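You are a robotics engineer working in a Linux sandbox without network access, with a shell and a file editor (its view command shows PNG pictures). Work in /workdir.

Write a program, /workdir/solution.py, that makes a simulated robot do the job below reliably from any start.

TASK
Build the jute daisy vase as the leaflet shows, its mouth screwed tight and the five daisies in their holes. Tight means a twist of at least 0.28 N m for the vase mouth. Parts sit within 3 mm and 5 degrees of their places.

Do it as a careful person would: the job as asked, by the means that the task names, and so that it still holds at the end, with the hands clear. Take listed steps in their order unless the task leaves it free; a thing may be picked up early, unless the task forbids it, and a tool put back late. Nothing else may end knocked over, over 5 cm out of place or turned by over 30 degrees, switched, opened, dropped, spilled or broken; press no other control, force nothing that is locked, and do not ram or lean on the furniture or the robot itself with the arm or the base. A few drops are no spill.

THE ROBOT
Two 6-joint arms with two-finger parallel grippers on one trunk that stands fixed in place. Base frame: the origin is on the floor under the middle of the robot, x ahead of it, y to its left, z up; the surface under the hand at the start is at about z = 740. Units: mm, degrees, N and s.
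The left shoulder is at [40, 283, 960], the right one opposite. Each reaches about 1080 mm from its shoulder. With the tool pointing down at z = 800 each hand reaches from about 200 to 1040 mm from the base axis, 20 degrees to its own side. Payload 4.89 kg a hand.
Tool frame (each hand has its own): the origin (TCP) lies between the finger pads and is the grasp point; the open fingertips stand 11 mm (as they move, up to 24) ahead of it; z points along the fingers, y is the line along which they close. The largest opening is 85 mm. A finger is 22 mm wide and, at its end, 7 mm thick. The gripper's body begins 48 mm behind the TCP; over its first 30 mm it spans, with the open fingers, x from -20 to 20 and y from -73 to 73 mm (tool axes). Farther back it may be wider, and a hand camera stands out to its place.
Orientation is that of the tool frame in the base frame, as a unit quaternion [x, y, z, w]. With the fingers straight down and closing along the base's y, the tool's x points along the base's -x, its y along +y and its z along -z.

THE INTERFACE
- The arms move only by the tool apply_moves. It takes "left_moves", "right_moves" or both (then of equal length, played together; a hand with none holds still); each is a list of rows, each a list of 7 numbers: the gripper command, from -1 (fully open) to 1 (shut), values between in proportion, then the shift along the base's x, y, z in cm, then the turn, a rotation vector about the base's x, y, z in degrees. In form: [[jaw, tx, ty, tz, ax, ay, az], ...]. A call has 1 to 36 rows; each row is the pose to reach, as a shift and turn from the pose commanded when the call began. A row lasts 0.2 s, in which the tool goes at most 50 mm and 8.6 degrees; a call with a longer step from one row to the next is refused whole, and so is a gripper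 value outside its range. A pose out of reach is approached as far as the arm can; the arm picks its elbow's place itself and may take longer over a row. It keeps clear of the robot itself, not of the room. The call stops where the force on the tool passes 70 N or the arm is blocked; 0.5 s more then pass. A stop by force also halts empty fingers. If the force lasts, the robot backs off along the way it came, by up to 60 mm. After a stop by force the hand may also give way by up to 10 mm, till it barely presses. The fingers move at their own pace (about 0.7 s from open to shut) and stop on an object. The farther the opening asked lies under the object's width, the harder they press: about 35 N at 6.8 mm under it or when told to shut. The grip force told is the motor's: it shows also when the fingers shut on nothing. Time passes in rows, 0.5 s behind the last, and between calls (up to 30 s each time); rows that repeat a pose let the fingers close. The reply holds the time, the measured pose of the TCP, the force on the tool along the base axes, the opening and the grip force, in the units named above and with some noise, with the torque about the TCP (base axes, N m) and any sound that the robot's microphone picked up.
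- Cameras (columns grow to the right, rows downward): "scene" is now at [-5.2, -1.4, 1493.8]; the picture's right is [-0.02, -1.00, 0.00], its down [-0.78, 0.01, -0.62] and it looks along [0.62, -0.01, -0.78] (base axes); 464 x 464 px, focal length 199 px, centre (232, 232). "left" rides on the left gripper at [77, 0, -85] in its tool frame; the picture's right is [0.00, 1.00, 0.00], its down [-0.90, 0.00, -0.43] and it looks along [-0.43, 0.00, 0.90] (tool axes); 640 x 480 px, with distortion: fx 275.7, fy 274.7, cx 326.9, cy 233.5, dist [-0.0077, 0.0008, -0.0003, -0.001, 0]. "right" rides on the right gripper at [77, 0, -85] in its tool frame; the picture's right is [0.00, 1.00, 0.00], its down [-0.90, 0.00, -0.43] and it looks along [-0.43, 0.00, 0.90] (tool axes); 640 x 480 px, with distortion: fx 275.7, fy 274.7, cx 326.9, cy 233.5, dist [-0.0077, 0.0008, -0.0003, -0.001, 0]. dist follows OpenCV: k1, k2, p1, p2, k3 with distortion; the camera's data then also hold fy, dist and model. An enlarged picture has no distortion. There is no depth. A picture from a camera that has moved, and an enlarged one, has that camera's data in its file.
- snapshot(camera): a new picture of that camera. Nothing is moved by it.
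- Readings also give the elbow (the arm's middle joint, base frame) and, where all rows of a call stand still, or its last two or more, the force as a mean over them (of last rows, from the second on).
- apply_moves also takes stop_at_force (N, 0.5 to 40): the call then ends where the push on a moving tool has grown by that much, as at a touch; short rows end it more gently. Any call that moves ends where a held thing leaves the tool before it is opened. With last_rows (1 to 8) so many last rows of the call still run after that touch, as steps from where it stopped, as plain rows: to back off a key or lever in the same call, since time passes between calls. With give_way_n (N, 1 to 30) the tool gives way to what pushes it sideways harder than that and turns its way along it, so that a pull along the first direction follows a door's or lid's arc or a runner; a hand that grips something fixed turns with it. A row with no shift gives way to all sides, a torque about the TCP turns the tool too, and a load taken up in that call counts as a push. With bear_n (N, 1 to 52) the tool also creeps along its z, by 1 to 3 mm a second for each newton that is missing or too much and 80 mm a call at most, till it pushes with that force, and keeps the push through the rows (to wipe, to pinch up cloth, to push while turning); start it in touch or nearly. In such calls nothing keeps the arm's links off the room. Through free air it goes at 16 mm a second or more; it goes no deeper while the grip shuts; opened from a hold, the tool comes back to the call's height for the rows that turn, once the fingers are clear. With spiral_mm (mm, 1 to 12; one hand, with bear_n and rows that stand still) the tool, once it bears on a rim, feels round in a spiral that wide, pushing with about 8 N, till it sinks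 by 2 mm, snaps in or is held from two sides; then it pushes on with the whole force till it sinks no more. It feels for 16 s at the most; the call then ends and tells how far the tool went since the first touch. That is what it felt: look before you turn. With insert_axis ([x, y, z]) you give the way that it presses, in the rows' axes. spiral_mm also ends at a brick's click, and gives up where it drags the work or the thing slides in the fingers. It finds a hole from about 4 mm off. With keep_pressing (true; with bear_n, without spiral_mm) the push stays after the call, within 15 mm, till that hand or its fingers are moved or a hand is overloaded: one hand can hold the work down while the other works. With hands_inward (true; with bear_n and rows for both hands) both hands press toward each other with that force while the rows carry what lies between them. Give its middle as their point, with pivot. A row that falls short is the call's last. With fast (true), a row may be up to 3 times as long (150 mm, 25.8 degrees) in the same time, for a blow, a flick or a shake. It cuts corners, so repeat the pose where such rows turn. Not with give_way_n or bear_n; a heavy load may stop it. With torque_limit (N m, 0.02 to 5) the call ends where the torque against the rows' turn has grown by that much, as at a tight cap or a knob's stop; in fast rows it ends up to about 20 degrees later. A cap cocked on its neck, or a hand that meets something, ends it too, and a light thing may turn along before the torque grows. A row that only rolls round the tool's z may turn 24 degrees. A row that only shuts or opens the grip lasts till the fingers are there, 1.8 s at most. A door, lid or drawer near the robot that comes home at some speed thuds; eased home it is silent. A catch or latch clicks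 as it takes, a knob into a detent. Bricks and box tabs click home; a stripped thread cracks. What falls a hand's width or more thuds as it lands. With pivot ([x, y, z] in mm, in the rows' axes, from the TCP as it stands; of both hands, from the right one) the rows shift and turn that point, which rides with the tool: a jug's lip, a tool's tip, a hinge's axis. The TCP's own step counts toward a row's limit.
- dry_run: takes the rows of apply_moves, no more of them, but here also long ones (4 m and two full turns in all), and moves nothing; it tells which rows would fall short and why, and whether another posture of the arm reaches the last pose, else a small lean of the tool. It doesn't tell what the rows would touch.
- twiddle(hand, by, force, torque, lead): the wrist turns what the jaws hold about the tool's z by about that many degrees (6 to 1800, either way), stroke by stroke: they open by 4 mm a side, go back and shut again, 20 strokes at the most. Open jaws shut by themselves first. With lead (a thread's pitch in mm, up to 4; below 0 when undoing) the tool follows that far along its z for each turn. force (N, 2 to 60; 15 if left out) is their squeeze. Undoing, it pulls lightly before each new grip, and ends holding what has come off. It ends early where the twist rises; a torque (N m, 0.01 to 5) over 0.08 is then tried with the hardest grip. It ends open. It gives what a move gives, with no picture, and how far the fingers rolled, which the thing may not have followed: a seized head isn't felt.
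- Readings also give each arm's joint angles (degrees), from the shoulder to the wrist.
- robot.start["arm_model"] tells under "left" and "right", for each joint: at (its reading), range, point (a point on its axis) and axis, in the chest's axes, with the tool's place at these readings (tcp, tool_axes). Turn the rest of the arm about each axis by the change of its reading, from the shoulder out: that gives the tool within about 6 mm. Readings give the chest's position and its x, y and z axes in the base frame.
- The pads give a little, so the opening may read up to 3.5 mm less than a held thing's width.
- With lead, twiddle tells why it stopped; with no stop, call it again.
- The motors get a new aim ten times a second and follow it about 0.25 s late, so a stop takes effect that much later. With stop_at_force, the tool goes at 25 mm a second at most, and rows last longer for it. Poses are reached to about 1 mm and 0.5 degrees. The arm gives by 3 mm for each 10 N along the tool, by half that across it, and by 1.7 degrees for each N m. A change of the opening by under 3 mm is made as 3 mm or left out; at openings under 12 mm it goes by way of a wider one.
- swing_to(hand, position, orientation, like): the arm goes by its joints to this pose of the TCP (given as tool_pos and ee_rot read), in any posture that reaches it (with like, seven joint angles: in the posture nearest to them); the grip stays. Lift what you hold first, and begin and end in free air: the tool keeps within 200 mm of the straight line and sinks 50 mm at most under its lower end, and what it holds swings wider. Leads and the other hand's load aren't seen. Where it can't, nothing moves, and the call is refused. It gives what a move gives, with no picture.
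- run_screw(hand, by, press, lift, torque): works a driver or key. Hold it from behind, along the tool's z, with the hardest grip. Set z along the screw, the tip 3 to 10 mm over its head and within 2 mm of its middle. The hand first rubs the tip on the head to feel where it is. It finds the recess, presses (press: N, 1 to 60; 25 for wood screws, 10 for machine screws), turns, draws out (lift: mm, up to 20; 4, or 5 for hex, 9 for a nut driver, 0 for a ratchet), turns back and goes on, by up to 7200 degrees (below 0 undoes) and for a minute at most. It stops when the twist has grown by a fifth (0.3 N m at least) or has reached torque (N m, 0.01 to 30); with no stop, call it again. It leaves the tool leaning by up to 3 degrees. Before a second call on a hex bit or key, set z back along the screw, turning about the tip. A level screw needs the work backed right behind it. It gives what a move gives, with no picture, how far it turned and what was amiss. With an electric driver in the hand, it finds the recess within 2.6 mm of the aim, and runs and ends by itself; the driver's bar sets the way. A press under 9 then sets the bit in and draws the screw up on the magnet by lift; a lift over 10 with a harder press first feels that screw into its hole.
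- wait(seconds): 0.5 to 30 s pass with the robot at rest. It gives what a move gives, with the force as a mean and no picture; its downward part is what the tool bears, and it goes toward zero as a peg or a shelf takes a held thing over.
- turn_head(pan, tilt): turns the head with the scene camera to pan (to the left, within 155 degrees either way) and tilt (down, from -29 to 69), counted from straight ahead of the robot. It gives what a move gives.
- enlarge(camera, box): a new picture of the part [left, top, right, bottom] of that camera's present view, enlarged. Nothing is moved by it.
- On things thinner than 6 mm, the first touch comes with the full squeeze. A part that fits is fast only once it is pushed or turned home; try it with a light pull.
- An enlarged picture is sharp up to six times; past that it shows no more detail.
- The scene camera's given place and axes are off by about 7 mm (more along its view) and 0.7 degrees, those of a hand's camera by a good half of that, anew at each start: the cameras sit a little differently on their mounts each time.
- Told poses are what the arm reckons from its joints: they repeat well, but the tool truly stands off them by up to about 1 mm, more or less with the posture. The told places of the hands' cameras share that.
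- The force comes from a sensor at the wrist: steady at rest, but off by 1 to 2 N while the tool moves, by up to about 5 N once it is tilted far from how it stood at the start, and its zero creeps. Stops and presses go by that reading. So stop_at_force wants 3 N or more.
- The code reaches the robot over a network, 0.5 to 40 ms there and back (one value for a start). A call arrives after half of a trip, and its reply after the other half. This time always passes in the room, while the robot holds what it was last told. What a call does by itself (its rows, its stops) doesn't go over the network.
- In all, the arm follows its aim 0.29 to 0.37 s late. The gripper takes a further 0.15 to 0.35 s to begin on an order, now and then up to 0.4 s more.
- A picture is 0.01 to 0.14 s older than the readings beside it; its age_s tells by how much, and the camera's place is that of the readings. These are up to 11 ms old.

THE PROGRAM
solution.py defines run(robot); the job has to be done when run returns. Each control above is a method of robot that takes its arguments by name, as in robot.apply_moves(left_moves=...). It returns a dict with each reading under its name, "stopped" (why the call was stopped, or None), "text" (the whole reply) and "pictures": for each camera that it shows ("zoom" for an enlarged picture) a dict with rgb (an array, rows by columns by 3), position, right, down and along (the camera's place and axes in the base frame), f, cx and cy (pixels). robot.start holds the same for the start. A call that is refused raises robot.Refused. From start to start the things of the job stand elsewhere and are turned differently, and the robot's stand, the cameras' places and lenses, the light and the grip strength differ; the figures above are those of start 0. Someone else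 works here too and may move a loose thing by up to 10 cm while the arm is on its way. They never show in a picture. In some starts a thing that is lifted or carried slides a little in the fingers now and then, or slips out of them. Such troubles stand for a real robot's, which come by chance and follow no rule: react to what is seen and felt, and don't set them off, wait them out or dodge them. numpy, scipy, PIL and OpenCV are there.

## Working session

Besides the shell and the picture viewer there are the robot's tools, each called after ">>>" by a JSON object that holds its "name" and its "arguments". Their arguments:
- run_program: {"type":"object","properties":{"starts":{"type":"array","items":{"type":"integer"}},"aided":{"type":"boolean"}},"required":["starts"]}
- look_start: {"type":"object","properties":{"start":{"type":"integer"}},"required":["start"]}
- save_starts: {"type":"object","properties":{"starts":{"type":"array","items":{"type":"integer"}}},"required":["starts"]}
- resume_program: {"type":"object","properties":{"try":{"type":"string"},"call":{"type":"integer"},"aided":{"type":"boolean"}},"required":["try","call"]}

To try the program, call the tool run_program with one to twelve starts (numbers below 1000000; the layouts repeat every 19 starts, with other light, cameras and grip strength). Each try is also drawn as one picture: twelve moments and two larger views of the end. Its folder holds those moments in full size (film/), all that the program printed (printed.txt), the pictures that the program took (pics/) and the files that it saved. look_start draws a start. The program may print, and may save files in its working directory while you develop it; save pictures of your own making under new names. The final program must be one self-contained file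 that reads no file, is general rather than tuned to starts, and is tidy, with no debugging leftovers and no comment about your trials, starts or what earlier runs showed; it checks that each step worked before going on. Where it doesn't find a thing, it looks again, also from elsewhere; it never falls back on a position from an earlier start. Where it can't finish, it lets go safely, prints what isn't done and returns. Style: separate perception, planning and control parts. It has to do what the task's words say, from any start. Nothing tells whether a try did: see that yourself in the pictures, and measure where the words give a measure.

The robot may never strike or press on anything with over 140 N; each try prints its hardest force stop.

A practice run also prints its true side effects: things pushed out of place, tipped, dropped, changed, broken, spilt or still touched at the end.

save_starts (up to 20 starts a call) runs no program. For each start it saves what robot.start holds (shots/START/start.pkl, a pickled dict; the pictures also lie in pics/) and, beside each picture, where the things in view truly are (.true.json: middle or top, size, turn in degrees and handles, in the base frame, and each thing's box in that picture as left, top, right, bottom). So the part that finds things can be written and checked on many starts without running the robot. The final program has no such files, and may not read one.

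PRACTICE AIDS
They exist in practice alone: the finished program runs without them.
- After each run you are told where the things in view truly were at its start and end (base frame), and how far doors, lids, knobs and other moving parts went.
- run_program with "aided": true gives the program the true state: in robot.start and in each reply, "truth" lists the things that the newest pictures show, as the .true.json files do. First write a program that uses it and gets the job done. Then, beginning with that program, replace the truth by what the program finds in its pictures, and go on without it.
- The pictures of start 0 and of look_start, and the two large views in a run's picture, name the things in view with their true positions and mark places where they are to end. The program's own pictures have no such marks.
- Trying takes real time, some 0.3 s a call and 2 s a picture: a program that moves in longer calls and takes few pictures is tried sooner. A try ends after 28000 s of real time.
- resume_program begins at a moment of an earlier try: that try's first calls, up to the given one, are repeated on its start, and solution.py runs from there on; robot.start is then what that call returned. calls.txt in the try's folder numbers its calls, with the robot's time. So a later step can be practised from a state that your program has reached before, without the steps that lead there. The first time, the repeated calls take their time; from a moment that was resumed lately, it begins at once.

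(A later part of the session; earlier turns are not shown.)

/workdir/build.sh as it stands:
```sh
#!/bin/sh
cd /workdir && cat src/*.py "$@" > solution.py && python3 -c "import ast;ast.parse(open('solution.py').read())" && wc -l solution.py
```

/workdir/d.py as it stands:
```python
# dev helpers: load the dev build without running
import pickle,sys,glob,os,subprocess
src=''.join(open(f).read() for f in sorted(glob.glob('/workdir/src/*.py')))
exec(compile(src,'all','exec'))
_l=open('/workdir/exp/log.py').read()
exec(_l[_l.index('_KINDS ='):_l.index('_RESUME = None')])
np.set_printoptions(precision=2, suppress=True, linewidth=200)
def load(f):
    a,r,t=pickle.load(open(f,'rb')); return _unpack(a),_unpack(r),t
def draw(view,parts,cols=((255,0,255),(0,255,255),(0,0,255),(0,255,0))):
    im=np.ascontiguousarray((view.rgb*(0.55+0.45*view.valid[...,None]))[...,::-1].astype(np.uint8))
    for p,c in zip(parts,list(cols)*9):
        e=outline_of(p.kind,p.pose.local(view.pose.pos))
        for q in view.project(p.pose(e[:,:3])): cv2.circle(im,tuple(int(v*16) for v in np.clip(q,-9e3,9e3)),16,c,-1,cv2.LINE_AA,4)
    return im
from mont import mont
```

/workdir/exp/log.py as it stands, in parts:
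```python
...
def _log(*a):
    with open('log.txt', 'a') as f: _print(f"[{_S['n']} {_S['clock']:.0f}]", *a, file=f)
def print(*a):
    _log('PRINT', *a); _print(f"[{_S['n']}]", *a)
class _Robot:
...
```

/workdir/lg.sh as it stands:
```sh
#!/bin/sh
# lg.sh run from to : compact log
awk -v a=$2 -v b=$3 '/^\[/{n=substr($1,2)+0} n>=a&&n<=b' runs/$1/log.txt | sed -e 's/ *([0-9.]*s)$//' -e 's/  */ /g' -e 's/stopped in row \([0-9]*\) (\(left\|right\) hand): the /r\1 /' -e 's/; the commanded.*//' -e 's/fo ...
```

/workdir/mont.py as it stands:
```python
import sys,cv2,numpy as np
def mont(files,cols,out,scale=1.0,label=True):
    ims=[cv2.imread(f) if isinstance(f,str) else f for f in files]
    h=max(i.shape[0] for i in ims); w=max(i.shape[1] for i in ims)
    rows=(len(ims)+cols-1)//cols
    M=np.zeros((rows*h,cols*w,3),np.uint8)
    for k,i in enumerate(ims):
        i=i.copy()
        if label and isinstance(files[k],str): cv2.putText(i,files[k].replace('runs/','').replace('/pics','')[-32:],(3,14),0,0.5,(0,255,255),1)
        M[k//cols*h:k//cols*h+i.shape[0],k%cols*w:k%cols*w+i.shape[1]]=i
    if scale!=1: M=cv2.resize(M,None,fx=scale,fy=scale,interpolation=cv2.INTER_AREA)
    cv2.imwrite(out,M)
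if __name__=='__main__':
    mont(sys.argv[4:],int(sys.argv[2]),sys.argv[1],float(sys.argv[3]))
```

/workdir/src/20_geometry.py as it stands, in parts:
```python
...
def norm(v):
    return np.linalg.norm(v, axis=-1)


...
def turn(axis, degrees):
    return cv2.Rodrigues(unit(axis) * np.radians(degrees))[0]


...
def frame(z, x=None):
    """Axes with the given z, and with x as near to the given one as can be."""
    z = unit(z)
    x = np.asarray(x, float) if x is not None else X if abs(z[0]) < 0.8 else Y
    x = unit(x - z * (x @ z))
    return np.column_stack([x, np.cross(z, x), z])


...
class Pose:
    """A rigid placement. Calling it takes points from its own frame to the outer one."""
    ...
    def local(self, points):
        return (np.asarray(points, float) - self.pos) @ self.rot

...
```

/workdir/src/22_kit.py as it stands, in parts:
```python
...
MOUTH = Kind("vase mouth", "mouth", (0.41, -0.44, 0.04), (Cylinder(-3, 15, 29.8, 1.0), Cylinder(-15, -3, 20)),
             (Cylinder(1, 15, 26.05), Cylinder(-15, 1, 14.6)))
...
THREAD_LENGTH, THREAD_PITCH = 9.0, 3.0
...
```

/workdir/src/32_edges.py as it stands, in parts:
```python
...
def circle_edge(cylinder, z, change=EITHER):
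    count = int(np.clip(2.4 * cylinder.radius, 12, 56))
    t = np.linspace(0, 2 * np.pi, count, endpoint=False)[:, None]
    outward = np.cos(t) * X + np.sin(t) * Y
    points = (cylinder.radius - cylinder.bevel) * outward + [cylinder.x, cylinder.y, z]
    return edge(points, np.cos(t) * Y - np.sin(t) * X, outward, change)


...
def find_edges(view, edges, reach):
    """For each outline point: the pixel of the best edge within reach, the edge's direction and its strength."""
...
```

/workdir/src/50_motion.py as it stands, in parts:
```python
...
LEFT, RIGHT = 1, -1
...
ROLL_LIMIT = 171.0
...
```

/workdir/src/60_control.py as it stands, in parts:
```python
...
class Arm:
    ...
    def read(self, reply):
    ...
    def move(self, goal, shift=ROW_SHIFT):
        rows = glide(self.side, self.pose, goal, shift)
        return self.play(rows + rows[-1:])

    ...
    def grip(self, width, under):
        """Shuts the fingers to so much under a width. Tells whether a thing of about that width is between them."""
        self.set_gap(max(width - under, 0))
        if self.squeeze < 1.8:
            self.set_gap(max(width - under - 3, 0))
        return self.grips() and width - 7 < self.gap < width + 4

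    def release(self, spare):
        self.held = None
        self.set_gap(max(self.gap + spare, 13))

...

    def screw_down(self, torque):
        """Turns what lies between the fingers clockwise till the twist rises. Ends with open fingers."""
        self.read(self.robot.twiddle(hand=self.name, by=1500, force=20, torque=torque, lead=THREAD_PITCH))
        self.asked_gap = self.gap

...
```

View /workdir/m1.png

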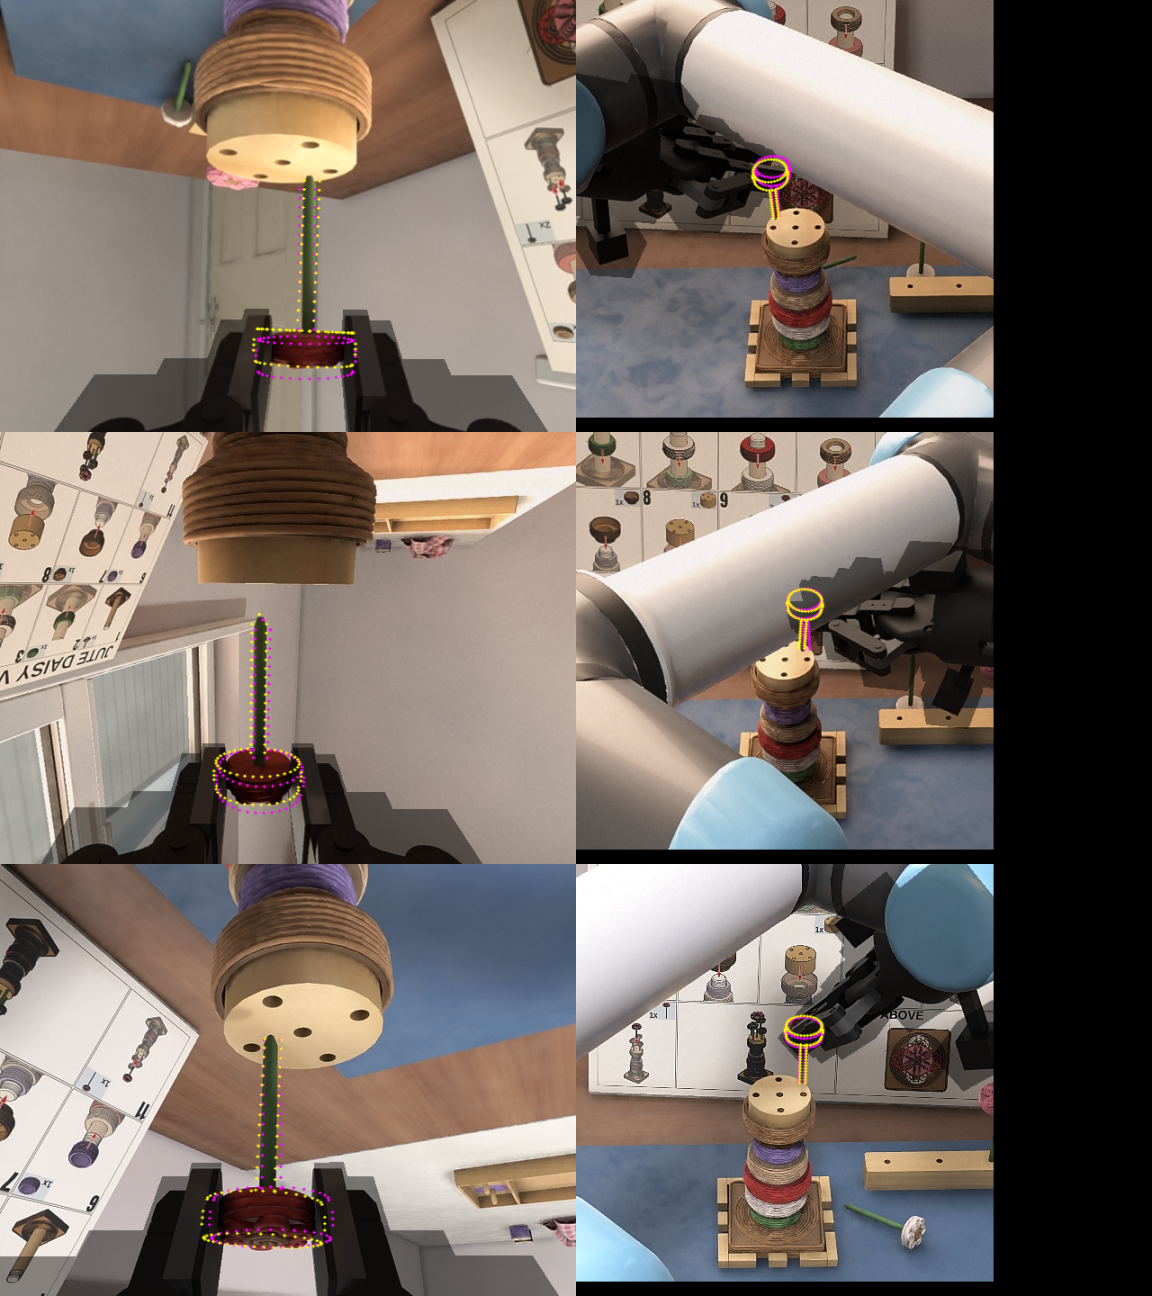

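```bash
cd /workdir && cat > t_e.py <<'E'
from d import *
ims=[]
for f in sorted(glob.glob('runs/015_start*/d*_fit_held*')):
    (views,held,tool),r,t=load(f)
    if held.kind.shape!='ring': continue
    v=views[0]; k=held.kind
    pose=tool@held.pose
    pose=Pose(r.pose.pos+ (pose.pos[2]-r.pose.pos[2])*(r.pose.pos-v.pose.pos)/(r.pose.pos-v.pose.pos)[2],frame(Z,tool.rot[:,0]))
    out=[]
    for cyl in (k.bores[0],k.bodies[0]):
        e=circle_edge(cyl,9.5); e=np.hstack([pose(e[:,:3]),e[:,3:6]@pose.rot.T,e[:,6:9]@pose.rot.T,e[:,9:]])
        px,_,st=find_edges(v,e,1.5); ok=st>0.02
        ray=v.ray(px[ok]); P=v.pose.pos+ray*((pose.pos[2]+9.5-v.pose.pos[2])/ray[:,2:]); q=pose.local(P)[:,:2]
        fit=least_squares(lambda p:(norm((q-p[:2])/p[2:])-1)*15,[0,0,15,15],loss='cauchy',f_scale=0.1)
        out.append(fit.x); 
    print(f[5:22],k.name[:6],'hole',out[0],'outer',out[1],k.radius-2.3,'score %.2f'%r.score, 'z',tool.local(r.pose.pos)[2].round(1),held.pose.pos[2].round(1))
    if 'start0' in f: ims.append(draw(v,[r]))
mont(ims[:4],2,'m1.png',0.9)
E
python3 t_e.py; grep -h "grip\|feel True" runs/015_start1/log.txt runs/015_start14/log.txt | cut -c1-90
```

```text
015_start0/d034_f green  hole [-0.06  0.03 14.75 13.65] outer [ 0.35 -0.01 21.52 19.95] 21.2 score 0.77 z 19.2 19.4
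015_start0/d052_f cream  hole [-0.06  0.28 14.72 13.93] outer [ 0.45  0.12 25.58 24.01] 25.2 score 0.80 z 18.4 17.9
015_start0/d069_f red ri hole [-0.1  -0.05 14.77 13.86] outer [ 0.21 -0.14 27.38 25.7 ] 27.2 score 0.76 z 17.8 17.2
015_start0/d088_f beige  hole [ 0.05  0.22 14.86 13.79] outer [-0.01  0.17 23.77 22.17] 23.7 score 0.73 z 18.8 18.7
015_start0/d107_f purple hole [-0.01  0.33 14.6  13.35] outer [ 0.45  0.26 19.33 17.52] 19.2 score 0.83 z 22.3 19.9
015_start1/d034_f green  hole [-0.39 -0.22 14.49 13.57] outer [ 0.49 -0.27 21.52 19.93] 21.2 score 0.72 z 21.3 19.1
015_start1/d055_f cream  hole [-0.82 -0.05 14.25 14.99] outer [-1.68 -0.51 27.06 23.67] 25.2 score 0.65 z 25.6 17.4
015_start1/d057_f cream  hole [-0.16 -0.2  14.73 13.64] outer [ 0.15 -0.09 25.39 23.43] 25.2 score 0.71 z 25.5 25.6
015_start1/d077_f red ri hole [-0.04 -0.17 14.47 13.97] outer [ 0.72 -0.4  27.32 25.96] 27.2 score 0.81 z 17.8 16.1
015_start1/d098_f beige  hole [-0.27 -0.42 14.63 13.76] outer [ 0.11 -0.52 23.81 22.34] 23.7 score 0.73 z 17.8 17.6
015_start1/d116_f purple hole [-0.17 -0.08 14.81 13.66] outer [ 0.08 -0.12 19.4  17.87] 19.2 score 0.77 z 19.8 20.2
015_start14/d065_ green  hole [-0.03 -0.04 14.72 13.86] outer [ 0.38 -0.28 21.45 20.24] 21.2 score 0.76 z 19.9 19.2
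015_start14/d086_ cream  hole [-0.08  0.01 14.57 14.1 ] outer [ 0.27 -0.11 25.07 24.13] 25.2 score 0.83 z 18.9 17.7
015_start14/d103_ red ri hole [-0.21  0.15 14.05 13.82] outer [ 0.79 -0.01 26.66 26.15] 27.2 score 0.80 z 20.0 16.1
015_start14/d122_ beige  hole [-0.23 -0.27 14.64 13.98] outer [ 0.45 -0.37 24.05 22.68] 23.7 score 0.82 z 19.4 19.2
015_start14/d140_ purple hole [ 0.03 -0.01 14.73 13.88] outer [ 0.07 -0.11 19.03 18.1 ] 19.2 score 0.88 z 21.1 19.5
[31 65]   grip True gap 43.5 of 47.0 squeeze 3.7
[50 96]   grip True gap 48.6 of 55.0 squeeze 11.6
[60 109]   feel True left [ 0.5  -0.3  71.52] F [ 0.2  0.4 -0.5]
[74 140]   grip True gap 55.7 of 59.0 squeeze 2.2
[82 153]   feel True left [ 0.5  -0.8  47.78] F [ 0.8 -0.6 -0.4]
[84 173]   feel True left [ 0.   -0.4  -5.52] F [ 1.6 -1.3  1.4]
[95 187]   grip True gap 48.3 of 52.0 squeeze 3.9
[113 214]   grip True gap 39.7 of 43.0 squeeze 4.0
[129 243]   feel True left [0.05 0.02 9.05] F [-0.1  1.1  1.8]
[157 304]   grip True gap 59.2 of 59.6 squeeze 30.2
[163 312]   feel True left [-0.1  -0.9   1.57] F [-0.4  0.1  0.5]
[169 389]   grip True gap 59.5 of 59.6 squeeze 30.6
[190 427]   grip True gap 60.2 of 59.6 squeeze 32.2
[204 449]   grip True gap 50.6 of 50.3 squeeze 32.3
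[222 482]   grip True gap 22.7 of 29.0 squeeze 15.2
[258 557]   grip True gap 22.4 of 29.0 squeeze 14.6
[294 628]   grip True gap 22.4 of 29.0 squeeze 15.2
[31 64]   grip False gap 40.0 of 47.0 squeeze 0.0
[62 126]   grip True gap 44.0 of 47.0 squeeze 3.2
[83 164]   grip True gap 52.0 of 55.0 squeeze 2.3
[100 190]   grip True gap 55.5 of 59.0 squeeze 1.8
[119 220]   grip True gap 49.6 of 52.0 squeeze 4.5
[137 246]   grip True gap 40.4 of 43.0 squeeze 3.2
[155 275]   grip True gap 59.6 of 59.6 squeeze 25.3
[167 363]   grip True gap 59.6 of 59.6 squeeze 25.1
[188 402]   grip True gap 59.6 of 59.6 squeeze 23.9
[207 429]   grip True gap 50.0 of 50.3 squeeze 24.4
[225 456]   grip True gap 23.2 of 29.0 squeeze 9.4
```

View /workdir/m1.png

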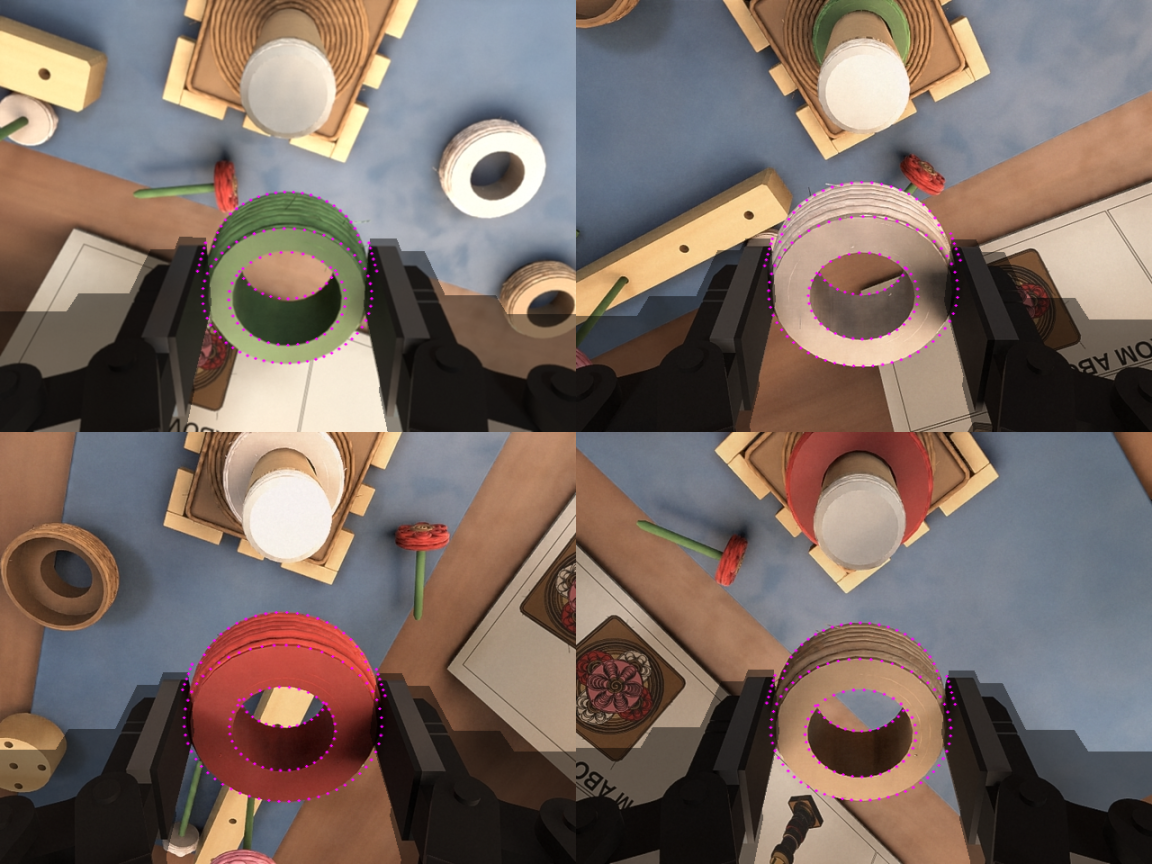

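```bash
cd /workdir && ./lg.sh 015_start1 122 130; ./lg.sh 015_start1 157 230; ./lg.sh 015_start1 285 300;  echo; ./lg.sh 015_start14 155 232
```

```text
[122 227] fit_built purple ring at [724.33 56.32 848.49] tilt 0.2 score 0.96 err [0.33 0.32 -1.51] tt 0 yaw 156.0 off [0.3 -0.27 -1.51]
[122 227] STEP vase mouth
[122 227] plan_move vase mouth side 1 builds True slant 0 lean 0 w 59.6 cost 0.3
[126 236] refit vase mouth at [674.88 -59.05 763.61] tilt 0.3 score 0.83 err [-0.12 0.95 -0.39] tt 0 yaw -90.0 moved 0.3
[126 236] plan_move vase mouth side 1 builds True slant 0 lean 0 w 59.6 cost 0.3
[129 243] stop: r8 force
[129 243] feel True left [0.05 0.02 9.05] F [-0.1 1.1 1.8]
[129 243] PRINT vase mouth: the fingers met something on their way; looking again.
[130 244] STEP vase mouth
[157 304] grip True gap 59.2 of 59.6 squeeze 30.2
[160 308] fit_base left post shift [0.24 0.19 0.] score 0.56
[160 308] fit_held vase mouth at [762.89 24.52 904.46] tilt 0.4 score 0.93 err [-0.11 0.52 -0.54] tt 0 yaw -77.0 slid [-0.18 0.9 0.59] turned [-0.17 -0.43 -0.]
[162 311] feel False left [0. 0.34 0.37] F [-0.5 0. 0.1]
[163 312] stop: r3 force
[163 312] feel True left [-0.1 -0.9 1.57] F [-0.4 0.1 0.5]
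[166 382] >> fingers rolled: 1050.0
[169 389] grip True gap 59.5 of 59.6 squeeze 30.6
[185 406] twist_borne 0.12
[187 422] stop: the twist at the wrist rose to the torque asked for
[187 422] >> fingers rolled: 44.0
[190 427] grip True gap 60.2 of 59.6 squeeze 32.2
[191 428] twist_borne 0.37
[192 429] PRINT The mouth is tight: it bore 0.37 N m.
[194 431] fit_built vase mouth at [724.68 55.75 873.77] tilt 0.4 score 0.83 err [-0.32 0.75 -1.23] tt 0 yaw -136.0 off [0.41 -1.03 -1.23]
[194 431] STEP stem block
[194 431] plan_move stem block side -1 builds True slant 0 lean 0 w 50.3 cost 0.1
[199 441] refit stem block at [666.76 -187.19 761.79] tilt 0.1 score 0.97 err [-0.24 0.81 -0.21] tt 0 yaw -23.0 moved 0.4
[199 441] plan_move stem block side -1 builds True slant 0 lean 0 w 50.3 cost 0.1
[202 447] feel False left [0.33 0.25 -0.13] F [0.3 -0.3 0.9]
[204 449] grip True gap 50.6 of 50.3 squeeze 32.3
[207 454] fit_base right vase mouth shift [0.08 0.2 0.] score 0.83
[207 454] fit_held stem block at [774.76 89.16 917.67] tilt 0.4 score 0.97 err [-0.24 1.16 -0.33] tt 0 yaw 0.0 slid [-0.58 0.66 0.42] turned [-0.18 0.21 -0.02]
[209 457] feel False left [-0.21 -0.2 0.57] F [-0.2 -0.3 0.3]
[210 459] feel False left [0. 0. 1.37] F [-0.3 0.1 1.7]
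[213 462] fit_built stem block at [724.3 55.38 888.23] tilt 0.2 score 0.99 err [-0.7 0.38 -0.77] tt 0 yaw 0.0 off [-0.46 -0.57 -0.77]
[213 462] STEP short red daisy
[213 462] plan_move short red daisy side -1 builds False slant 90 lean 10 w 9.0 cost 2.4
[213 462] plan_move short red daisy side -1 builds True slant 60 lean 32 w 29.0 cost 2.7
[217 474] refit short red daisy at [627.78 6.31 763.82] tilt 89.3 score 0.76 err [0.3 0.74 -0.47] tt 90 yaw -21.0 moved 1.6
[217 474] plan_move short red daisy side -1 builds True slant 60 lean 29 w 29.0 cost 2.4
[220 479] feel False left [0.07 0.74 -0.39] F [-1.1 0.1 -0.4]
[222 482] grip True gap 22.7 of 29.0 squeeze 15.2
[226 488] fit_base right stem block shift [-0.41 2.64 0.] score 0.91
[226 488] fit_base scene stem block shift [0.88 -2.75 0.] score 0.98
[226 488] fit_held short red daisy at [722.95 77.72 963.23] tilt 0.3 score 0.00 err [-0.96 3.63 -0.77] tt 1 yaw 11.0 slid [1.83 0.76 -2.91] turned [-0.12 -0.5 0.2]
[226 488] PRINT short red daisy: it can't be made out in the fingers; looking again.
[229 496] feel False left [0.55 -0.07 0.32] F [-0.4 -0.2 1.7]
[289 619] refit short red daisy at [578.12 68.4 755.44] tilt 73.3 score 0.79 err [-0.93 0.15 -0.44] tt 75 yaw 117.0 moved 1.7
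[289 619] plan_move short red daisy side -1 builds True slant 60 lean 13 w 29.0 cost 1.1
[292 624] feel False left [-0.9 -0.04 0.16] F [-0.3 0.1 1.2]
[294 628] grip True gap 22.4 of 29.0 squeeze 15.2
[295 629] stop: r5 held thing left the tool
[296 631] PRINT short red daisy: it slipped out of the fingers; looking again.
[297 632] PRINT Not done: the short red daisy could not be built in.

[155 275] grip True gap 59.6 of 59.6 squeeze 25.3
[158 279] fit_base left post shift [-0.12 0.31 0.] score 0.60
[158 279] fit_held vase mouth at [773.95 -54.95 905.24] tilt 0.3 score 0.90 err [-0.05 0.05 -0.76] tt 0 yaw -84.0 slid [0.15 -0.22 -0.29] turned [-0.06 0.07 -0.]
[160 282] feel False left [-0.24 -0.03 0.74] F [0.3 0.1 0.5]
[161 284] feel False left [0.6 0.1 1.94] F [1. 0.3 5.5]
[164 355] >> fingers rolled: 1050.0
[167 363] grip True gap 59.6 of 59.6 squeeze 25.1
[183 380] twist_borne 0.10
[185 397] stop: the twist at the wrist rose to the torque asked for
[185 397] >> fingers rolled: 38.0
[188 402] grip True gap 59.6 of 59.6 squeeze 23.9
[195 409] twist_borne 0.42
[196 411] PRINT The mouth is tight: it bore 0.42 N m.
[198 412] fit_built vase mouth at [724.98 -45.43 874.43] tilt 0.2 score 0.90 err [-0.02 -0.43 -0.57] tt 0 yaw -129.0 off [0.4 -0.31 -0.57]
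[198 412] STEP stem block
[198 412] plan_move stem block side 1 builds True slant 0 lean 0 w 50.3 cost 0.3
[202 420] refit stem block at [629.12 -146.27 761.65] tilt 0.1 score 0.98 err [0.12 -0.27 -0.35] tt 0 yaw -115.0 moved 0.8
[202 420] plan_move stem block side 1 builds True slant 0 lean 0 w 50.3 cost 0.3
[205 426] feel False left [0.31 -0.33 -0.5] F [-0.4 0.4 1.1]
[207 429] grip True gap 50.0 of 50.3 squeeze 24.4
[210 433] fit_base left vase mouth shift [-0.19 0.28 0.] score 0.86
[210 433] fit_held stem block at [778.22 -70.05 917.22] tilt 0.4 score 0.97 err [0.22 -0.05 -0.78] tt 0 yaw -90.0 slid [0.23 -0.16 0.53] turned [0.11 -0.01 0.05]
[212 436] feel False left [0.02 -0.28 0.22] F [-0.7 0.2 0.6]
[213 438] feel False left [-0.1 0.2 1.12] F [-0.3 0.5 3.4]
[216 440] fit_built stem block at [724.95 -45.16 888.04] tilt 0.1 score 1.00 err [-0.05 -0.16 -0.96] tt 0 yaw -90.0 off [0.15 -0.01 -0.96]
[216 440] STEP short red daisy
[216 440] plan_move short red daisy side -1 builds True slant 70 lean 22 w 29.0 cost 2.5
[216 440] plan_move short red daisy side 1 builds True slant 40 lean 35 w 29.0 cost 1.4
[220 447] refit short red daisy at [780.74 -149.93 802.04] tilt 3.7 score 0.77 err [-0.81 -0.01 -0.91] tt 0 yaw -90.0 moved 0.4
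[220 447] plan_move short red daisy side 1 builds True slant 40 lean 36 w 29.0 cost 1.6
[223 452] feel False left [0.57 -0.69 0.09] F [-0.5 4.3 -0.6]
[225 456] grip True gap 23.2 of 29.0 squeeze 9.4
[230 462] fit_base left stem block shift [-0.78 -1.9 0.] score 0.98
[230 462] fit_base scene stem block shift [-0.32 0.48 0.] score 0.96
[230 462] fit_held short red daisy at [727.38 -64.71 963.16] tilt 3.3 score 0.44 err [-0. -0.87 -0.8] tt 4 yaw -40.0 slid [-0.78 -1.84 0.27] turned [-1.84 1.91 1.55]
[230 462] PRINT short red daisy: it can't be made out in the fingers; looking again.
[231 463] PRINT 
 if self.measure(arm, base) < 5:
 ~~~~~~~~~~~~^^^^^^^^^^^
 File "solution.py", line 1627, in measure
 raise Trouble("it can't be made out in the fingers")
<run_path>.Trouble: it can't be made out in the fingers

During handling of the above exception, another exception occurred:

Traceback (most recent call last):
 File "solution.py", line 1856, in run
 try: _run(r)
 ~~~~^^^
 File "solution.py", line 1755, in run
 job.build()
 ~~~~~~~~~^^
 File "solution.py", line 1744, in build
 self.let_go()
 ~~~~~~~~~~~^^
 File "solution.py", line 1734, in let_go
 self.put_down(arm)
 ~~~~~~~~~~~~~^^^^^
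 File "solution.py", line 1598, in put_down
 self.travel(arm, tool.shifted(25 * Z))
 ~~~~~~~~~~~^^^^^^^^^^^^^^^^^^^^^^^^^^^
 File "solution.py", line 1453, in travel
 raise Trouble("there is no free way")
<run_path>.Trouble: there is no free way
```

```bash
cd /workdir && cat > exp/x2.py <<'E'

def run(robot):
    r = _Robot(robot); r.start = r.wait(seconds=0.5)
    arm = Arm(r, LEFT); arm.asked_gap = arm.gap
    def yaw():
        t = r.snapshot(camera='left')['truth']
        return [(x['centre'], x['yaw']) for x in t if x['name'].startswith('vase m')]
    _log(arm.pose.pos, arm.roll, arm.gap, yaw())
    rep = r.twiddle(hand='left', by=400, force=20, torque=0.36, lead=3); arm.read(rep); _log(rep['text'][:100], [l for l in rep['text'].split('\n') if not l.startswith(('left_', 'right_', 'chest', 'head'))]); arm.asked_gap = arm.gap
    _log(arm.pose.pos, arm.roll, arm.gap, yaw())
    arm.move(Pose(arm.pose.pos, arm.pose.rot @ turn(Z, -arm.roll - 60)))
    arm.read(r.wait(seconds=1)); _log('open', arm.torque, arm.force)
    arm.grip(59.6, 10); _log('shut', arm.torque, arm.force)
    arm.read(r.wait(seconds=1)); _log('shut', arm.torque, arm.force)
    r0 = arm.roll
    for k in range(30):
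        rep = r.apply_moves(left_moves=[[1, 0, 0, 0, 0, 0, -2.0]] * 3); arm.read(rep)
        _log(k, round(arm.roll - r0, 1), arm.torque, arm.force, yaw() if k % 5 == 4 else '')
        if abs(arm.torque[2]) > 1.6: break
E
./build.sh exp/log.py exp/x2.py
```

```text
1876 solution.py
```

>>> {"name": "resume_program", "arguments": {"try": "015_start14", "call": 164, "aided": true}}

```text
start 14: the program ran to its end; ended at 428 s after 45 calls; force stops 0; side effects: vs mouth is still touched; picture: runs/016_start14/film.png
truly, at the start (base frame, mm): green wound ring middle [681.0, 135.0, 758.0], turned -155.0 degrees; cream wound ring middle [819.0, 86.0, 758.0], turned -101.0 degrees; red wound ring middle [694.0, 255.0, 758.0], turned 145.0 degrees; beige wound ring middle [825.0, -16.0, 758.0], turned 8.0 degrees; purple wound ring middle [801.0, 258.0, 758.0], turned -23.0 degrees; five-hole stem block middle [629.0, -146.0, 762.0], turned -115.0 degrees; short twine daisy middle [725.0, -350.0, 763.0], turned -147.0 degrees; short twine daisy middle [779.0, -149.0, 780.0], turned -90.0 degrees; middling twine daisy middle [723.0, -140.0, 758.0], turned -39.0 degrees; middling twine daisy middle [830.0, -379.0, 753.0], turned -13.0 degrees; tall twine daisy middle [779.0, -245.0, 803.0], turned -90.0 degrees; vase mouth middle [635.0, -34.0, 764.0], turned -84.0 degrees; vase foot middle [725.0, -45.0, 812.0], turned -90.0 degrees
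truly, at the end (base frame, mm): green wound ring middle [725.0, -45.0, 775.0], turned -175.0 degrees; cream wound ring middle [725.0, -45.0, 794.0], turned -117.0 degrees; red wound ring middle [725.0, -45.0, 813.0], turned 119.0 degrees; beige wound ring middle [725.0, -45.0, 832.0], turned 0.0 degrees; purple wound ring middle [726.0, -45.0, 850.0], turned -47.0 degrees; five-hole stem block middle [629.0, -146.0, 762.0], turned -115.0 degrees; short twine daisy middle [724.0, -350.0, 764.0], turned -147.0 degrees; short twine daisy middle [780.0, -150.0, 779.0], turned -90.0 degrees; middling twine daisy middle [721.0, -139.0, 758.0], turned -39.0 degrees; middling twine daisy middle [833.0, -379.0, 752.0], turned -13.0 degrees; tall twine daisy middle [779.0, -245.0, 803.0], turned -90.0 degrees; vase mouth middle [725.0, -45.0, 874.0], turned -156.0 degrees; vase foot middle [725.0, -45.0, 812.0], turned -91.0 degrees; project board middle [725.0, -45.0, 756.0], turned -90.0 degrees; vase leaflet middle [998.0, -80.0, 873.0], turned -95.0 degrees
```

```bash
cd /workdir; cut -c1-250 runs/016_start14/log.txt
```

```text
[2 356] [724.9 -45.7 897.4] 149.44081679685408 73.2 [([725.0, -45.0, 875.0], -53.0)]
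[3 380]    stop: the twist at the wrist rose to the torque asked for
[3 380]    >> fingers rolled: 50.0
[3 380] clock: 380.3
left_tool_pos: [726.0, -45.3, 897.2]
left_ee_rot: [-0.034, 0.999, 0.0, -0.002]
left_ft_ ['clock: 380.3', 'fingers rolled: 50.0', 'strokes: 2', 'stopped: the twist at the wrist rose to the torque asked for']
[4 380] [726.  -45.3 897.2] -29.320194752595622 74.0 [([725.0, -45.0, 875.0], -113.0)]
[6 384] open [-0.03  0.    0.  ] [0.  0.2 0.2]
[8 386]   grip True gap 58.9 of 59.6 squeeze 22.5
[8 386] shut [ 0.04 -0.05  0.01] [-1.1 -0.1  0.3]
[9 388] shut [ 0.02 -0.03  0.01] [-0.5 -0.1  0.4]
[10 389] 0 1.8 [ 0.05 -0.06  0.16] [ 0.  -0.4  0.7] 
[11 390] 1 3.7 [ 0.05 -0.04  0.09] [ 0.  -0.4  0.9] 
[12 392] 2 5.4 [-0.06 -0.12  0.28] [0.2 0.2 0.6] 
[13 393] 3 7.8 [0.08 0.07 0.12] [ 0.5 -0.6  0.6] 
[15 394] 4 9.5 [0.01 0.   0.18] [-0.7  0.2  1.6] [([725.0, -45.0, 875.0], -122.0)]
[16 396] 5 11.4 [ 0.07 -0.05  0.15] [ 0.  -0.6 -0.1] 
[17 397] 6 13.3 [ 0.01 -0.06  0.16] [ 0.1 -0.6  0.4] 
[18 398] 7 15.5 [-0.01 -0.01  0.25] [-0.3  0.4  0.9] 
[19 400] 8 17.3 [-0.08 -0.03  0.27] [0.  0.7 0.5] 
[21 401] 9 19.4 [-0.04  0.09  0.2 ] [-0.7  0.1  1. ] [([725.0, -45.0, 874.0], -132.0)]
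[22 402] 10 21.5 [-0.03 -0.07  0.23] [-0.3  0.2  0.7] 
[23 404] 11 23.1 [-0.08 -0.09  0.2 ] [0.4 0.  0.1] 
[24 405] 12 25.4 [-0.05 -0.24  0.31] [0.1 0.  0.7] 
[25 406] 13 27.4 [-0.02 -0.25  0.31] [0.2 0.  0.7] 
[27 408] 14 29.8 [-0.01 -0.06  0.05] [-0.4  0.1  0.4] [([725.0, -45.0, 874.0], -142.0)]
[28 410] 15 31.6 [ 0.01 -0.11  0.06] [-0.9  0.   0.2] 
[29 411] 16 33.6 [-0.02  0.02  0.06] [0.  0.1 0.4] 
[30 412] 17 35.6 [ 0.02 -0.01  0.06] [-0.3 -0.1  0.3] 
[31 414] 18 37.5 [ 0.04 -0.11  0.05] [-0.9 -0.5  0.6] 
[33 415] 19 39.8 [ 0.03 -0.06  0.06] [-0.6 -0.4  0.4] [([725.0, -45.0, 874.0], -152.0)]
[34 416] 20 41.7 [ 0.   -0.09  0.05] [-1.  -0.1  0.5] 
[35 418] 21 43.4 [-0.07 -0.05  0.24] [-0.7  0.3  0.7] 
[36 419] 22 44.0 [-0.02 -0.13  1.08] [-0.4 -0.4  1. ] 
[37 420] 23 45.9 [ 0.02 -0.12  0.96] [ 0.4 -0.5  0.6] 
[39 421] 24 48.0 [-0.04  0.01  0.94] [1.2 0.2 0.3] [([725.0, -45.0, 874.0], -156.0)]
[40 423] 25 50.3 [0.08 0.01 0.84] [ 0.2 -0.8  0. ] 
[41 424] 26 52.3 [-0.04 -0.09  0.79] [-0.6 -0.2  0.5] 
[42 425] 27 54.5 [-0.02 -0.02  0.74] [-0.1 -0.3  0.1] 
[43 427] 28 56.5 [-0.08 -0.04  0.7 ] [-0.2  0.1  0.1] 
[45 428] 29 58.8 [-0.02 -0.03  0.63] [-0.2 -0.4  0.4] [([725.0, -45.0, 874.0], -156.0)]
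```

```bash
cd /workdir
cat > exp/x2.py <<'E'

def run(robot):
    r = _Robot(robot); r.start = r.wait(seconds=0.5)
    arm = Arm(r, LEFT); arm.asked_gap = arm.gap
    def yaw():
        t = r.snapshot(camera='left')['truth']
        return [(x['centre'], x['yaw']) for x in t if x['name'].startswith(('vase m', 'purple'))]
    _log(arm.pose.pos, arm.roll, arm.gap, yaw())
    rep = r.twiddle(hand='left', by=400, force=20, torque=0.62, lead=3); arm.read(rep); _log([l for l in rep['text'].split('\n') if not l.startswith(('left_', 'right_', 'chest', 'head'))]); arm.asked_gap = arm.gap
    _log(arm.pose.pos, arm.roll, arm.gap, yaw())
    arm.move(Pose(arm.pose.pos, arm.pose.rot @ turn(Z, -arm.roll - 60)))
    arm.grip(59.6, 10); _log('shut', arm.torque, arm.force)
    r0 = arm.roll
    def slow(sign, limit, n=36):
        rep = r.apply_moves(left_moves=[[1, 0, 0, 0, 0, 0, -0.5 * sign * (k + 1)] for k in range(n)], torque_limit=limit); arm.read(rep)
        _log('slow', round(arm.roll - r0, 1), arm.torque); arm.read(r.wait(seconds=0.5)); _log('  still', arm.torque, yaw()); return rep['stopped']
    for k in range(5):
        if slow(1, 0.6): break
    arm.release(10); arm.grip(59.6, 10); _log('regrip', arm.torque, yaw())
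    for k in range(10):
        rep = r.apply_moves(left_moves=[[1, 0, 0, 0, 0, 0, 0.5]] * 3); arm.read(rep)
        _log('undo', round(arm.roll - r0, 1), arm.torque)
    _log(yaw())
    for k in range(16):
        rep = r.apply_moves(left_moves=[[1, 0, 0, 0, 0, 0, -1.5]] * 3); arm.read(rep)
        _log('hard', round(arm.roll - r0, 1), arm.torque)
    _log(yaw())
E
./build.sh exp/log.py exp/x2.py
```

```text
1884 solution.py
```

>>> {"name": "resume_program", "arguments": {"try": "015_start1", "call": 166, "aided": true}}

```text
start 1: the program ran to its end; ended at 457 s after 42 calls; force stops 0; side effects: vs mouth is still touched; picture: runs/017_start1/film.png
truly, at the start (base frame, mm): green wound ring middle [641.0, 265.0, 758.0], turned 101.0 degrees; cream wound ring middle [813.0, 134.0, 758.0], turned -165.0 degrees; red wound ring middle [783.0, 366.0, 758.0], turned -129.0 degrees; beige wound ring middle [765.0, 255.0, 758.0], turned -90.0 degrees; purple wound ring middle [742.0, 448.0, 749.0], turned -175.0 degrees; five-hole stem block middle [667.0, -188.0, 762.0], turned -23.0 degrees; short twine daisy middle [636.0, 28.0, 764.0], turned -21.0 degrees; short twine daisy middle [743.0, -91.0, 764.0], turned 175.0 degrees; middling twine daisy middle [843.0, 201.0, 753.0], turned 161.0 degrees; middling twine daisy middle [791.0, -330.0, 749.0], turned 178.0 degrees; tall twine daisy middle [868.0, -72.0, 757.0], turned -132.0 degrees; vase mouth middle [675.0, -60.0, 764.0], turned -90.0 degrees; vase foot middle [725.0, 55.0, 812.0], turned -90.0 degrees; project board middle [725.0, 55.0, 756.0], turned -90.0 degrees
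truly, at the end (base frame, mm): green wound ring middle [726.0, 55.0, 775.0], turned 76.0 degrees; cream wound ring middle [725.0, 55.0, 793.0], turned -157.0 degrees; red wound ring middle [725.0, 56.0, 812.0], turned -151.0 degrees; beige wound ring middle [725.0, 55.0, 831.0], turned -116.0 degrees; purple wound ring middle [725.0, 55.0, 850.0], turned 150.0 degrees; five-hole stem block middle [667.0, -188.0, 762.0], turned -23.0 degrees; short twine daisy middle [636.0, 28.0, 764.0], turned -21.0 degrees; short twine daisy middle [743.0, -91.0, 764.0], turned 175.0 degrees; middling twine daisy middle [844.0, 200.0, 753.0], turned 161.0 degrees; middling twine daisy middle [791.0, -330.0, 749.0], turned 178.0 degrees; tall twine daisy middle [868.0, -72.0, 757.0], turned -132.0 degrees; vase mouth middle [725.0, 55.0, 874.0], turned -166.0 degrees; vase foot middle [725.0, 55.0, 812.0], turned -91.0 degrees; project board middle [725.0, 55.0, 756.0], turned -90.0 degrees; vase leaflet middle [1011.0, 99.0, 873.0], turned -88.0 degrees
```

```bash
cd /workdir; cut -c1-220 runs/017_start1/log.txt
```

```text
[2 383] [724.2  55.9 897.4] 149.4989750618389 73.3 [([724.0, 56.0, 850.0], 156.0), ([724.0, 56.0, 875.0], -46.0)]
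[3 408]    stop: the twist at the wrist rose to the torque asked for
[3 408]    >> fingers rolled: 104.0
[3 408] ['clock: 408.1', 'fingers rolled: 104.0', 'strokes: 3', 'stopped: the twist at the wrist rose to the torque asked for']
[4 408] [724.6  55.2 896.7] 35.67883733018305 73.6 [([724.0, 55.0, 850.0], 154.0), ([725.0, 55.0, 875.0], -149.0)]
[7 414]   grip True gap 59.2 of 59.6 squeeze 30.4
[7 414] shut [ 0.13  0.24 -0.03] [-0.6 -0.5  2.8]
[8 418]    stop: stopped in row 10 (left hand): the torque grew by the amount asked; the commanded pose is now the measured one
[8 418] slow 3.5 [-0.02 -0.02 -0.03]
[10 419]   still [-0.02 -0.08 -0.03] [([725.0, 55.0, 850.0], 152.0), ([725.0, 55.0, 874.0], -152.0)]
[13 423]   grip True gap 59.2 of 59.6 squeeze 29.0
[14 423] regrip [ 0.1   0.27 -0.04] [([725.0, 55.0, 850.0], 152.0), ([725.0, 55.0, 874.0], -152.0)]
[15 424] undo 2.9 [-0.04 -0.06 -0.03]
[16 426] undo 2.6 [-0.02 -0.04 -0.02]
[17 427] undo 2.1 [-0.07 -0.06 -0.01]
[18 428] undo 1.5 [-0.09 -0.06 -0.01]
[19 429] undo 1.0 [-0.02  0.   -0.07]
[20 431] undo 0.8 [ 0.   -0.02 -0.1 ]
[21 432] undo 0.4 [-0.04 -0.07 -0.16]
[22 433] undo -0.3 [-0.02 -0.02 -0.23]
[23 434] undo -0.6 [ 0.   -0.08 -0.15]
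[24 436] undo -1.4 [-0.02 -0.03 -0.26]
[25 436] [([725.0, 55.0, 850.0], 156.0), ([725.0, 55.0, 874.0], -147.0)]
[26 437] hard -0.1 [ 0.05 -0.12  0.09]
[27 438] hard 1.5 [ 0.   -0.04  0.03]
[28 440] hard 2.2 [0.01 0.09 0.42]
[29 441] hard 3.5 [-0.03  0.03  0.49]
[30 442] hard 5.2 [-0.03  0.04  0.3 ]
[31 443] hard 6.9 [ 0.   -0.06  0.3 ]
[32 445] hard 8.4 [0.   0.03 0.35]
[33 446] hard 9.8 [0.03 0.01 0.41]
[34 447] hard 11.4 [-0.08  0.04  0.32]
[35 448] hard 13.3 [0.02 0.05 0.24]
[36 450] hard 14.4 [0.04 0.06 0.16]
[37 451] hard 16.0 [0.03 0.06 0.24]
[38 452] hard 17.1 [-0.02  0.1   0.4 ]
[39 453] hard 17.3 [0.04 0.13 1.09]
[40 456] hard 17.9 [-0.05  0.04  1.68]
[41 457] hard 20.3 [-0.04  0.04  1.26]
[42 457] [([725.0, 55.0, 850.0], 150.0), ([725.0, 55.0, 874.0], -166.0)]
```

```bash
cd /workdir && python3 - <<'E'
from d import *
a,r,t=load(glob.glob('runs/015_start0/d185_*')[0])
for x in t:
    if x['name'].startswith(('vase','purple')): print(x)
a,r,t=load(glob.glob('runs/015_start0/d253_fit_held*')[0])
for x in t:
    if x['name'].startswith(('vase','short','five')): print(x)
E
ls start0 start0/pics; cat runs/009_start0/printed.txt | cut -c1-260 | head -30
```

```text
{'name': 'purple wound ring', 'centre': [675.0, 55.0, 850.0], 'size': [43.0, 43.0, 19.0], 'yaw': -118.0, 'tilt': 0, 'foot_top_z': [841.0, 860.0]}
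{'name': 'vase mouth', 'centre': [675.0, 55.0, 875.0], 'size': [60.0, 60.0, 30.0], 'yaw': -51.0, 'tilt': 0, 'foot_top_z': [860.0, 890.0]}
{'name': 'vase foot', 'centre': [675.0, 55.0, 812.0], 'size': [84.0, 84.0, 126.0], 'yaw': -91.0, 'tilt': 0, 'foot_top_z': [749.0, 875.0]}
{'name': 'vase leaflet', 'centre': [942.0, 172.0, 873.0], 'size': [420.0, 193.0, 265.0], 'yaw': -94.0, 'tilt': 0, 'foot_top_z': [740.0, 1005.0]}
{'name': 'five-hole stem block', 'centre': [675.0, 55.0, 889.0], 'size': [50.0, 50.0, 26.0], 'yaw': 180.0, 'tilt': 0, 'foot_top_z': [876.0, 902.0]}
{'name': 'short twine daisy', 'centre': [509.0, 56.0, 749.0], 'size': [29.0, 29.0, 57.0], 'yaw': 172.0, 'tilt': 75, 'foot_top_z': [725.0, 773.0]}
{'name': 'short twine daisy', 'centre': [674.0, 39.0, 940.0], 'size': [29.0, 29.0, 57.0], 'yaw': 129.0, 'tilt': 0, 'foot_top_z': [911.0, 968.0]}
{'name': 'vase mouth', 'centre': [675.0, 55.0, 875.0], 'size': [60.0, 60.0, 30.0], 'yaw': -51.0, 'tilt': 0, 'foot_top_z': [860.0, 890.0]}
{'name': 'vase foot', 'centre': [675.0, 55.0, 812.0], 'size': [84.0, 84.0, 126.0], 'yaw': -91.0, 'tilt': 0, 'foot_top_z': [749.0, 875.0]}
{'name': 'vase leaflet', 'centre': [942.0, 172.0, 873.0], 'size': [420.0, 193.0, 265.0], 'yaw': -94.0, 'tilt': 0, 'foot_top_z': [740.0, 1005.0]}
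start0:
pics

start0/pics:
000_left.json
000_left.png
000_right.json
000_right.png
000_scene.json
000_scene.png
tw t 161.1 pos [675.1  54.9 895.4] F [ 0.4 -0.1 -0.3] T [0.   0.07 0.01] gap 73.2 grip 0.0 fingers rolled: 1070.0 | strokes: 7
   truth vase mouth [675.0, 55.0, 875.0] 21.0 0
   truth vase foot [675.0, 55.0, 812.0] -91.0 0
grip block t 178.9 pos [ 569.8 -192.   786.2] F [-0.4  0.6 -0.3] T [-0.08 -0.04  0.03] gap 50.4 grip 33.6 
grip block t 180.6 pos [ 569.8 -192.   786.2] F [-0.5  0.6 -0.6] T [-0.1  -0.07  0.03] gap 50.4 grip 34.1 
  stopped: stopped in row 6 (right hand): the force on the tool changed by as much as was asked; the commanded pose now lies on the row's line, as far along as the tool got
down t 187.8 pos [675.3  54.9 927. ] F [0.  0.3 0.3] T [-0.1  -0.02  0.01] gap 50.4 grip 34.3 stopped in row 6 (right hand): the force on the tool changed by as much as was asked; the commanded pose now lies on the row's line, as far along as the tool got
   truth five-hole stem block [676.0, 54.0, 903.0] -180.0 1
  stopped: stopped in row 4 (right hand): it sank and bears again, or is held from two sides; the commanded pose is now the measured one
spiral t 194.6 pos [674.   54.7 913.1] F [ 0.  -0.2  1.7] T [-0.01 -0.1   0.02] gap 50.4 grip 34.5 the right tool went since the first touch: [-1.4, -0.2, -13.8] | stopped in row 4 (right hand): it sank and bears again, or is held from two sides; the commanded
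   truth five-hole stem block [674.0, 54.0, 889.0] -180.0 0
   truth five-hole stem block [675.0, 54.0, 889.0] -180.0 0
   truth vase mouth [675.0, 55.0, 875.0] 20.0 0
   truth vase foot [675.0, 55.0, 812.0] -91.0 0
   truth vase leaflet [942.0, 172.0, 873.0] -94.0 0
```

```bash
cd /workdir && python3 - <<'E'
p='src/60_control.py'; s=open(p).read()
a=s.index('    def screw_down(self')
s=s[:a]+'''    def run_down(self, torque):
        """Turns what lies between the fingers clockwise, stroke by stroke. Tells whether the twist rose."""
        reply = self.read(self.robot.twiddle(hand=self.name, by=1500, force=20, torque=torque, lead=THREAD_PITCH))
        self.asked_gap = self.gap
        return bool(reply["stopped"])

    def screwed(self, degrees):
        return self.pose @ Pose(THREAD_PITCH * degrees / 360 * Z, turn(Z, degrees))

    def wind_up(self, torque):
        """Turns what is gripped slowly clockwise till it bears a torque at rest. Returns the most that it bore."""
        most = 0.0
        while self.roll < ROLL_LIMIT - 25:
            if not self.send([self.screwed(0.5 * k) for k in range(1, 37)], torque_limit=torque):
                continue
            for _ in range(4):
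                self.send([self.screwed(0.75)] * 3)
                most = max(most, abs(self.torque @ self.pose.axis))
                if most >= torque:
                    return most
        return most


'''
open(p,'w').write(s)
E
cat > exp/x2.py <<'E'

def run(robot):
    r = _Robot(robot); r.start = r.wait(seconds=0.5)
    arm = Arm(r, LEFT); arm.asked_gap = arm.gap
    def yaw():
        t = r.snapshot(camera='left')['truth']
        return [(x['centre'], x['yaw']) for x in t if x['name'].startswith(('vase m', 'purple'))]
    arm.run_down(0.4)
    _log(arm.pose.pos, arm.roll, arm.gap, yaw())
    arm.move(Pose(arm.pose.pos, arm.pose.rot @ turn(Z, -arm.roll)))
    arm.grip(59.6, 10)
    _send = arm.send
    def send(*a, **k):
        x = _send(*a, **k); _log('   ', round(arm.roll, 1), arm.torque); return x
    arm.send = send
    _log('borne', arm.wind_up(0.62), yaw())
    arm.release(10); arm.grip(59.6, 10); _log('regrip', arm.torque, yaw())
    for k in range(14):
        arm.send([arm.screwed(-0.5)] * 3)
    _log(yaw())
E
sed -i "/^_wrapm(Arm, 'twist_borne'/s/twist_borne/wind_up/" exp/log.py; ./build.sh exp/log.py exp/x2.py
```

```text
1884 solution.py
```

>>> {"name": "resume_program", "arguments": {"try": "015_start1", "call": 166, "aided": true}}

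```text
start 1: the program ran to its end; ended at 449 s after 34 calls; force stops 0; side effects: vs mouth is still touched; picture: runs/018_start1/film.png
truly, at the start (base frame, mm): green wound ring middle [641.0, 265.0, 758.0], turned 101.0 degrees; cream wound ring middle [813.0, 134.0, 758.0], turned -165.0 degrees; red wound ring middle [783.0, 366.0, 758.0], turned -129.0 degrees; beige wound ring middle [765.0, 255.0, 758.0], turned -90.0 degrees; purple wound ring middle [742.0, 448.0, 749.0], turned -175.0 degrees; five-hole stem block middle [667.0, -188.0, 762.0], turned -23.0 degrees; short twine daisy middle [636.0, 28.0, 764.0], turned -21.0 degrees; short twine daisy middle [743.0, -91.0, 764.0], turned 175.0 degrees; middling twine daisy middle [843.0, 201.0, 753.0], turned 161.0 degrees; middling twine daisy middle [791.0, -330.0, 749.0], turned 178.0 degrees; tall twine daisy middle [868.0, -72.0, 757.0], turned -132.0 degrees; vase mouth middle [675.0, -60.0, 764.0], turned -90.0 degrees; vase foot middle [725.0, 55.0, 812.0], turned -90.0 degrees; project board middle [725.0, 55.0, 756.0], turned -90.0 degrees
truly, at the end (base frame, mm): green wound ring middle [726.0, 55.0, 774.0], turned 80.0 degrees; cream wound ring middle [725.0, 55.0, 793.0], turned -153.0 degrees; red wound ring middle [725.0, 56.0, 812.0], turned -146.0 degrees; beige wound ring middle [725.0, 55.0, 831.0], turned -110.0 degrees; purple wound ring middle [725.0, 55.0, 850.0], turned 156.0 degrees; five-hole stem block middle [667.0, -188.0, 762.0], turned -23.0 degrees; short twine daisy middle [636.0, 28.0, 764.0], turned -21.0 degrees; short twine daisy middle [743.0, -91.0, 764.0], turned 175.0 degrees; middling twine daisy middle [844.0, 200.0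, 753.0], turned 161.0 degrees; middling twine daisy middle [791.0, -330.0, 749.0], turned 178.0 degrees; tall twine daisy middle [868.0, -72.0, 757.0], turned -131.0 degrees; vase mouth middle [725.0, 55.0, 874.0], turned -143.0 degrees; vase foot middle [725.0, 55.0, 812.0], turned -89.0 degrees; project board middle [725.0, 55.0, 756.0], turned -90.0 degrees; vase leaflet middle [1011.0, 99.0, 873.0], turned -88.0 degrees
```

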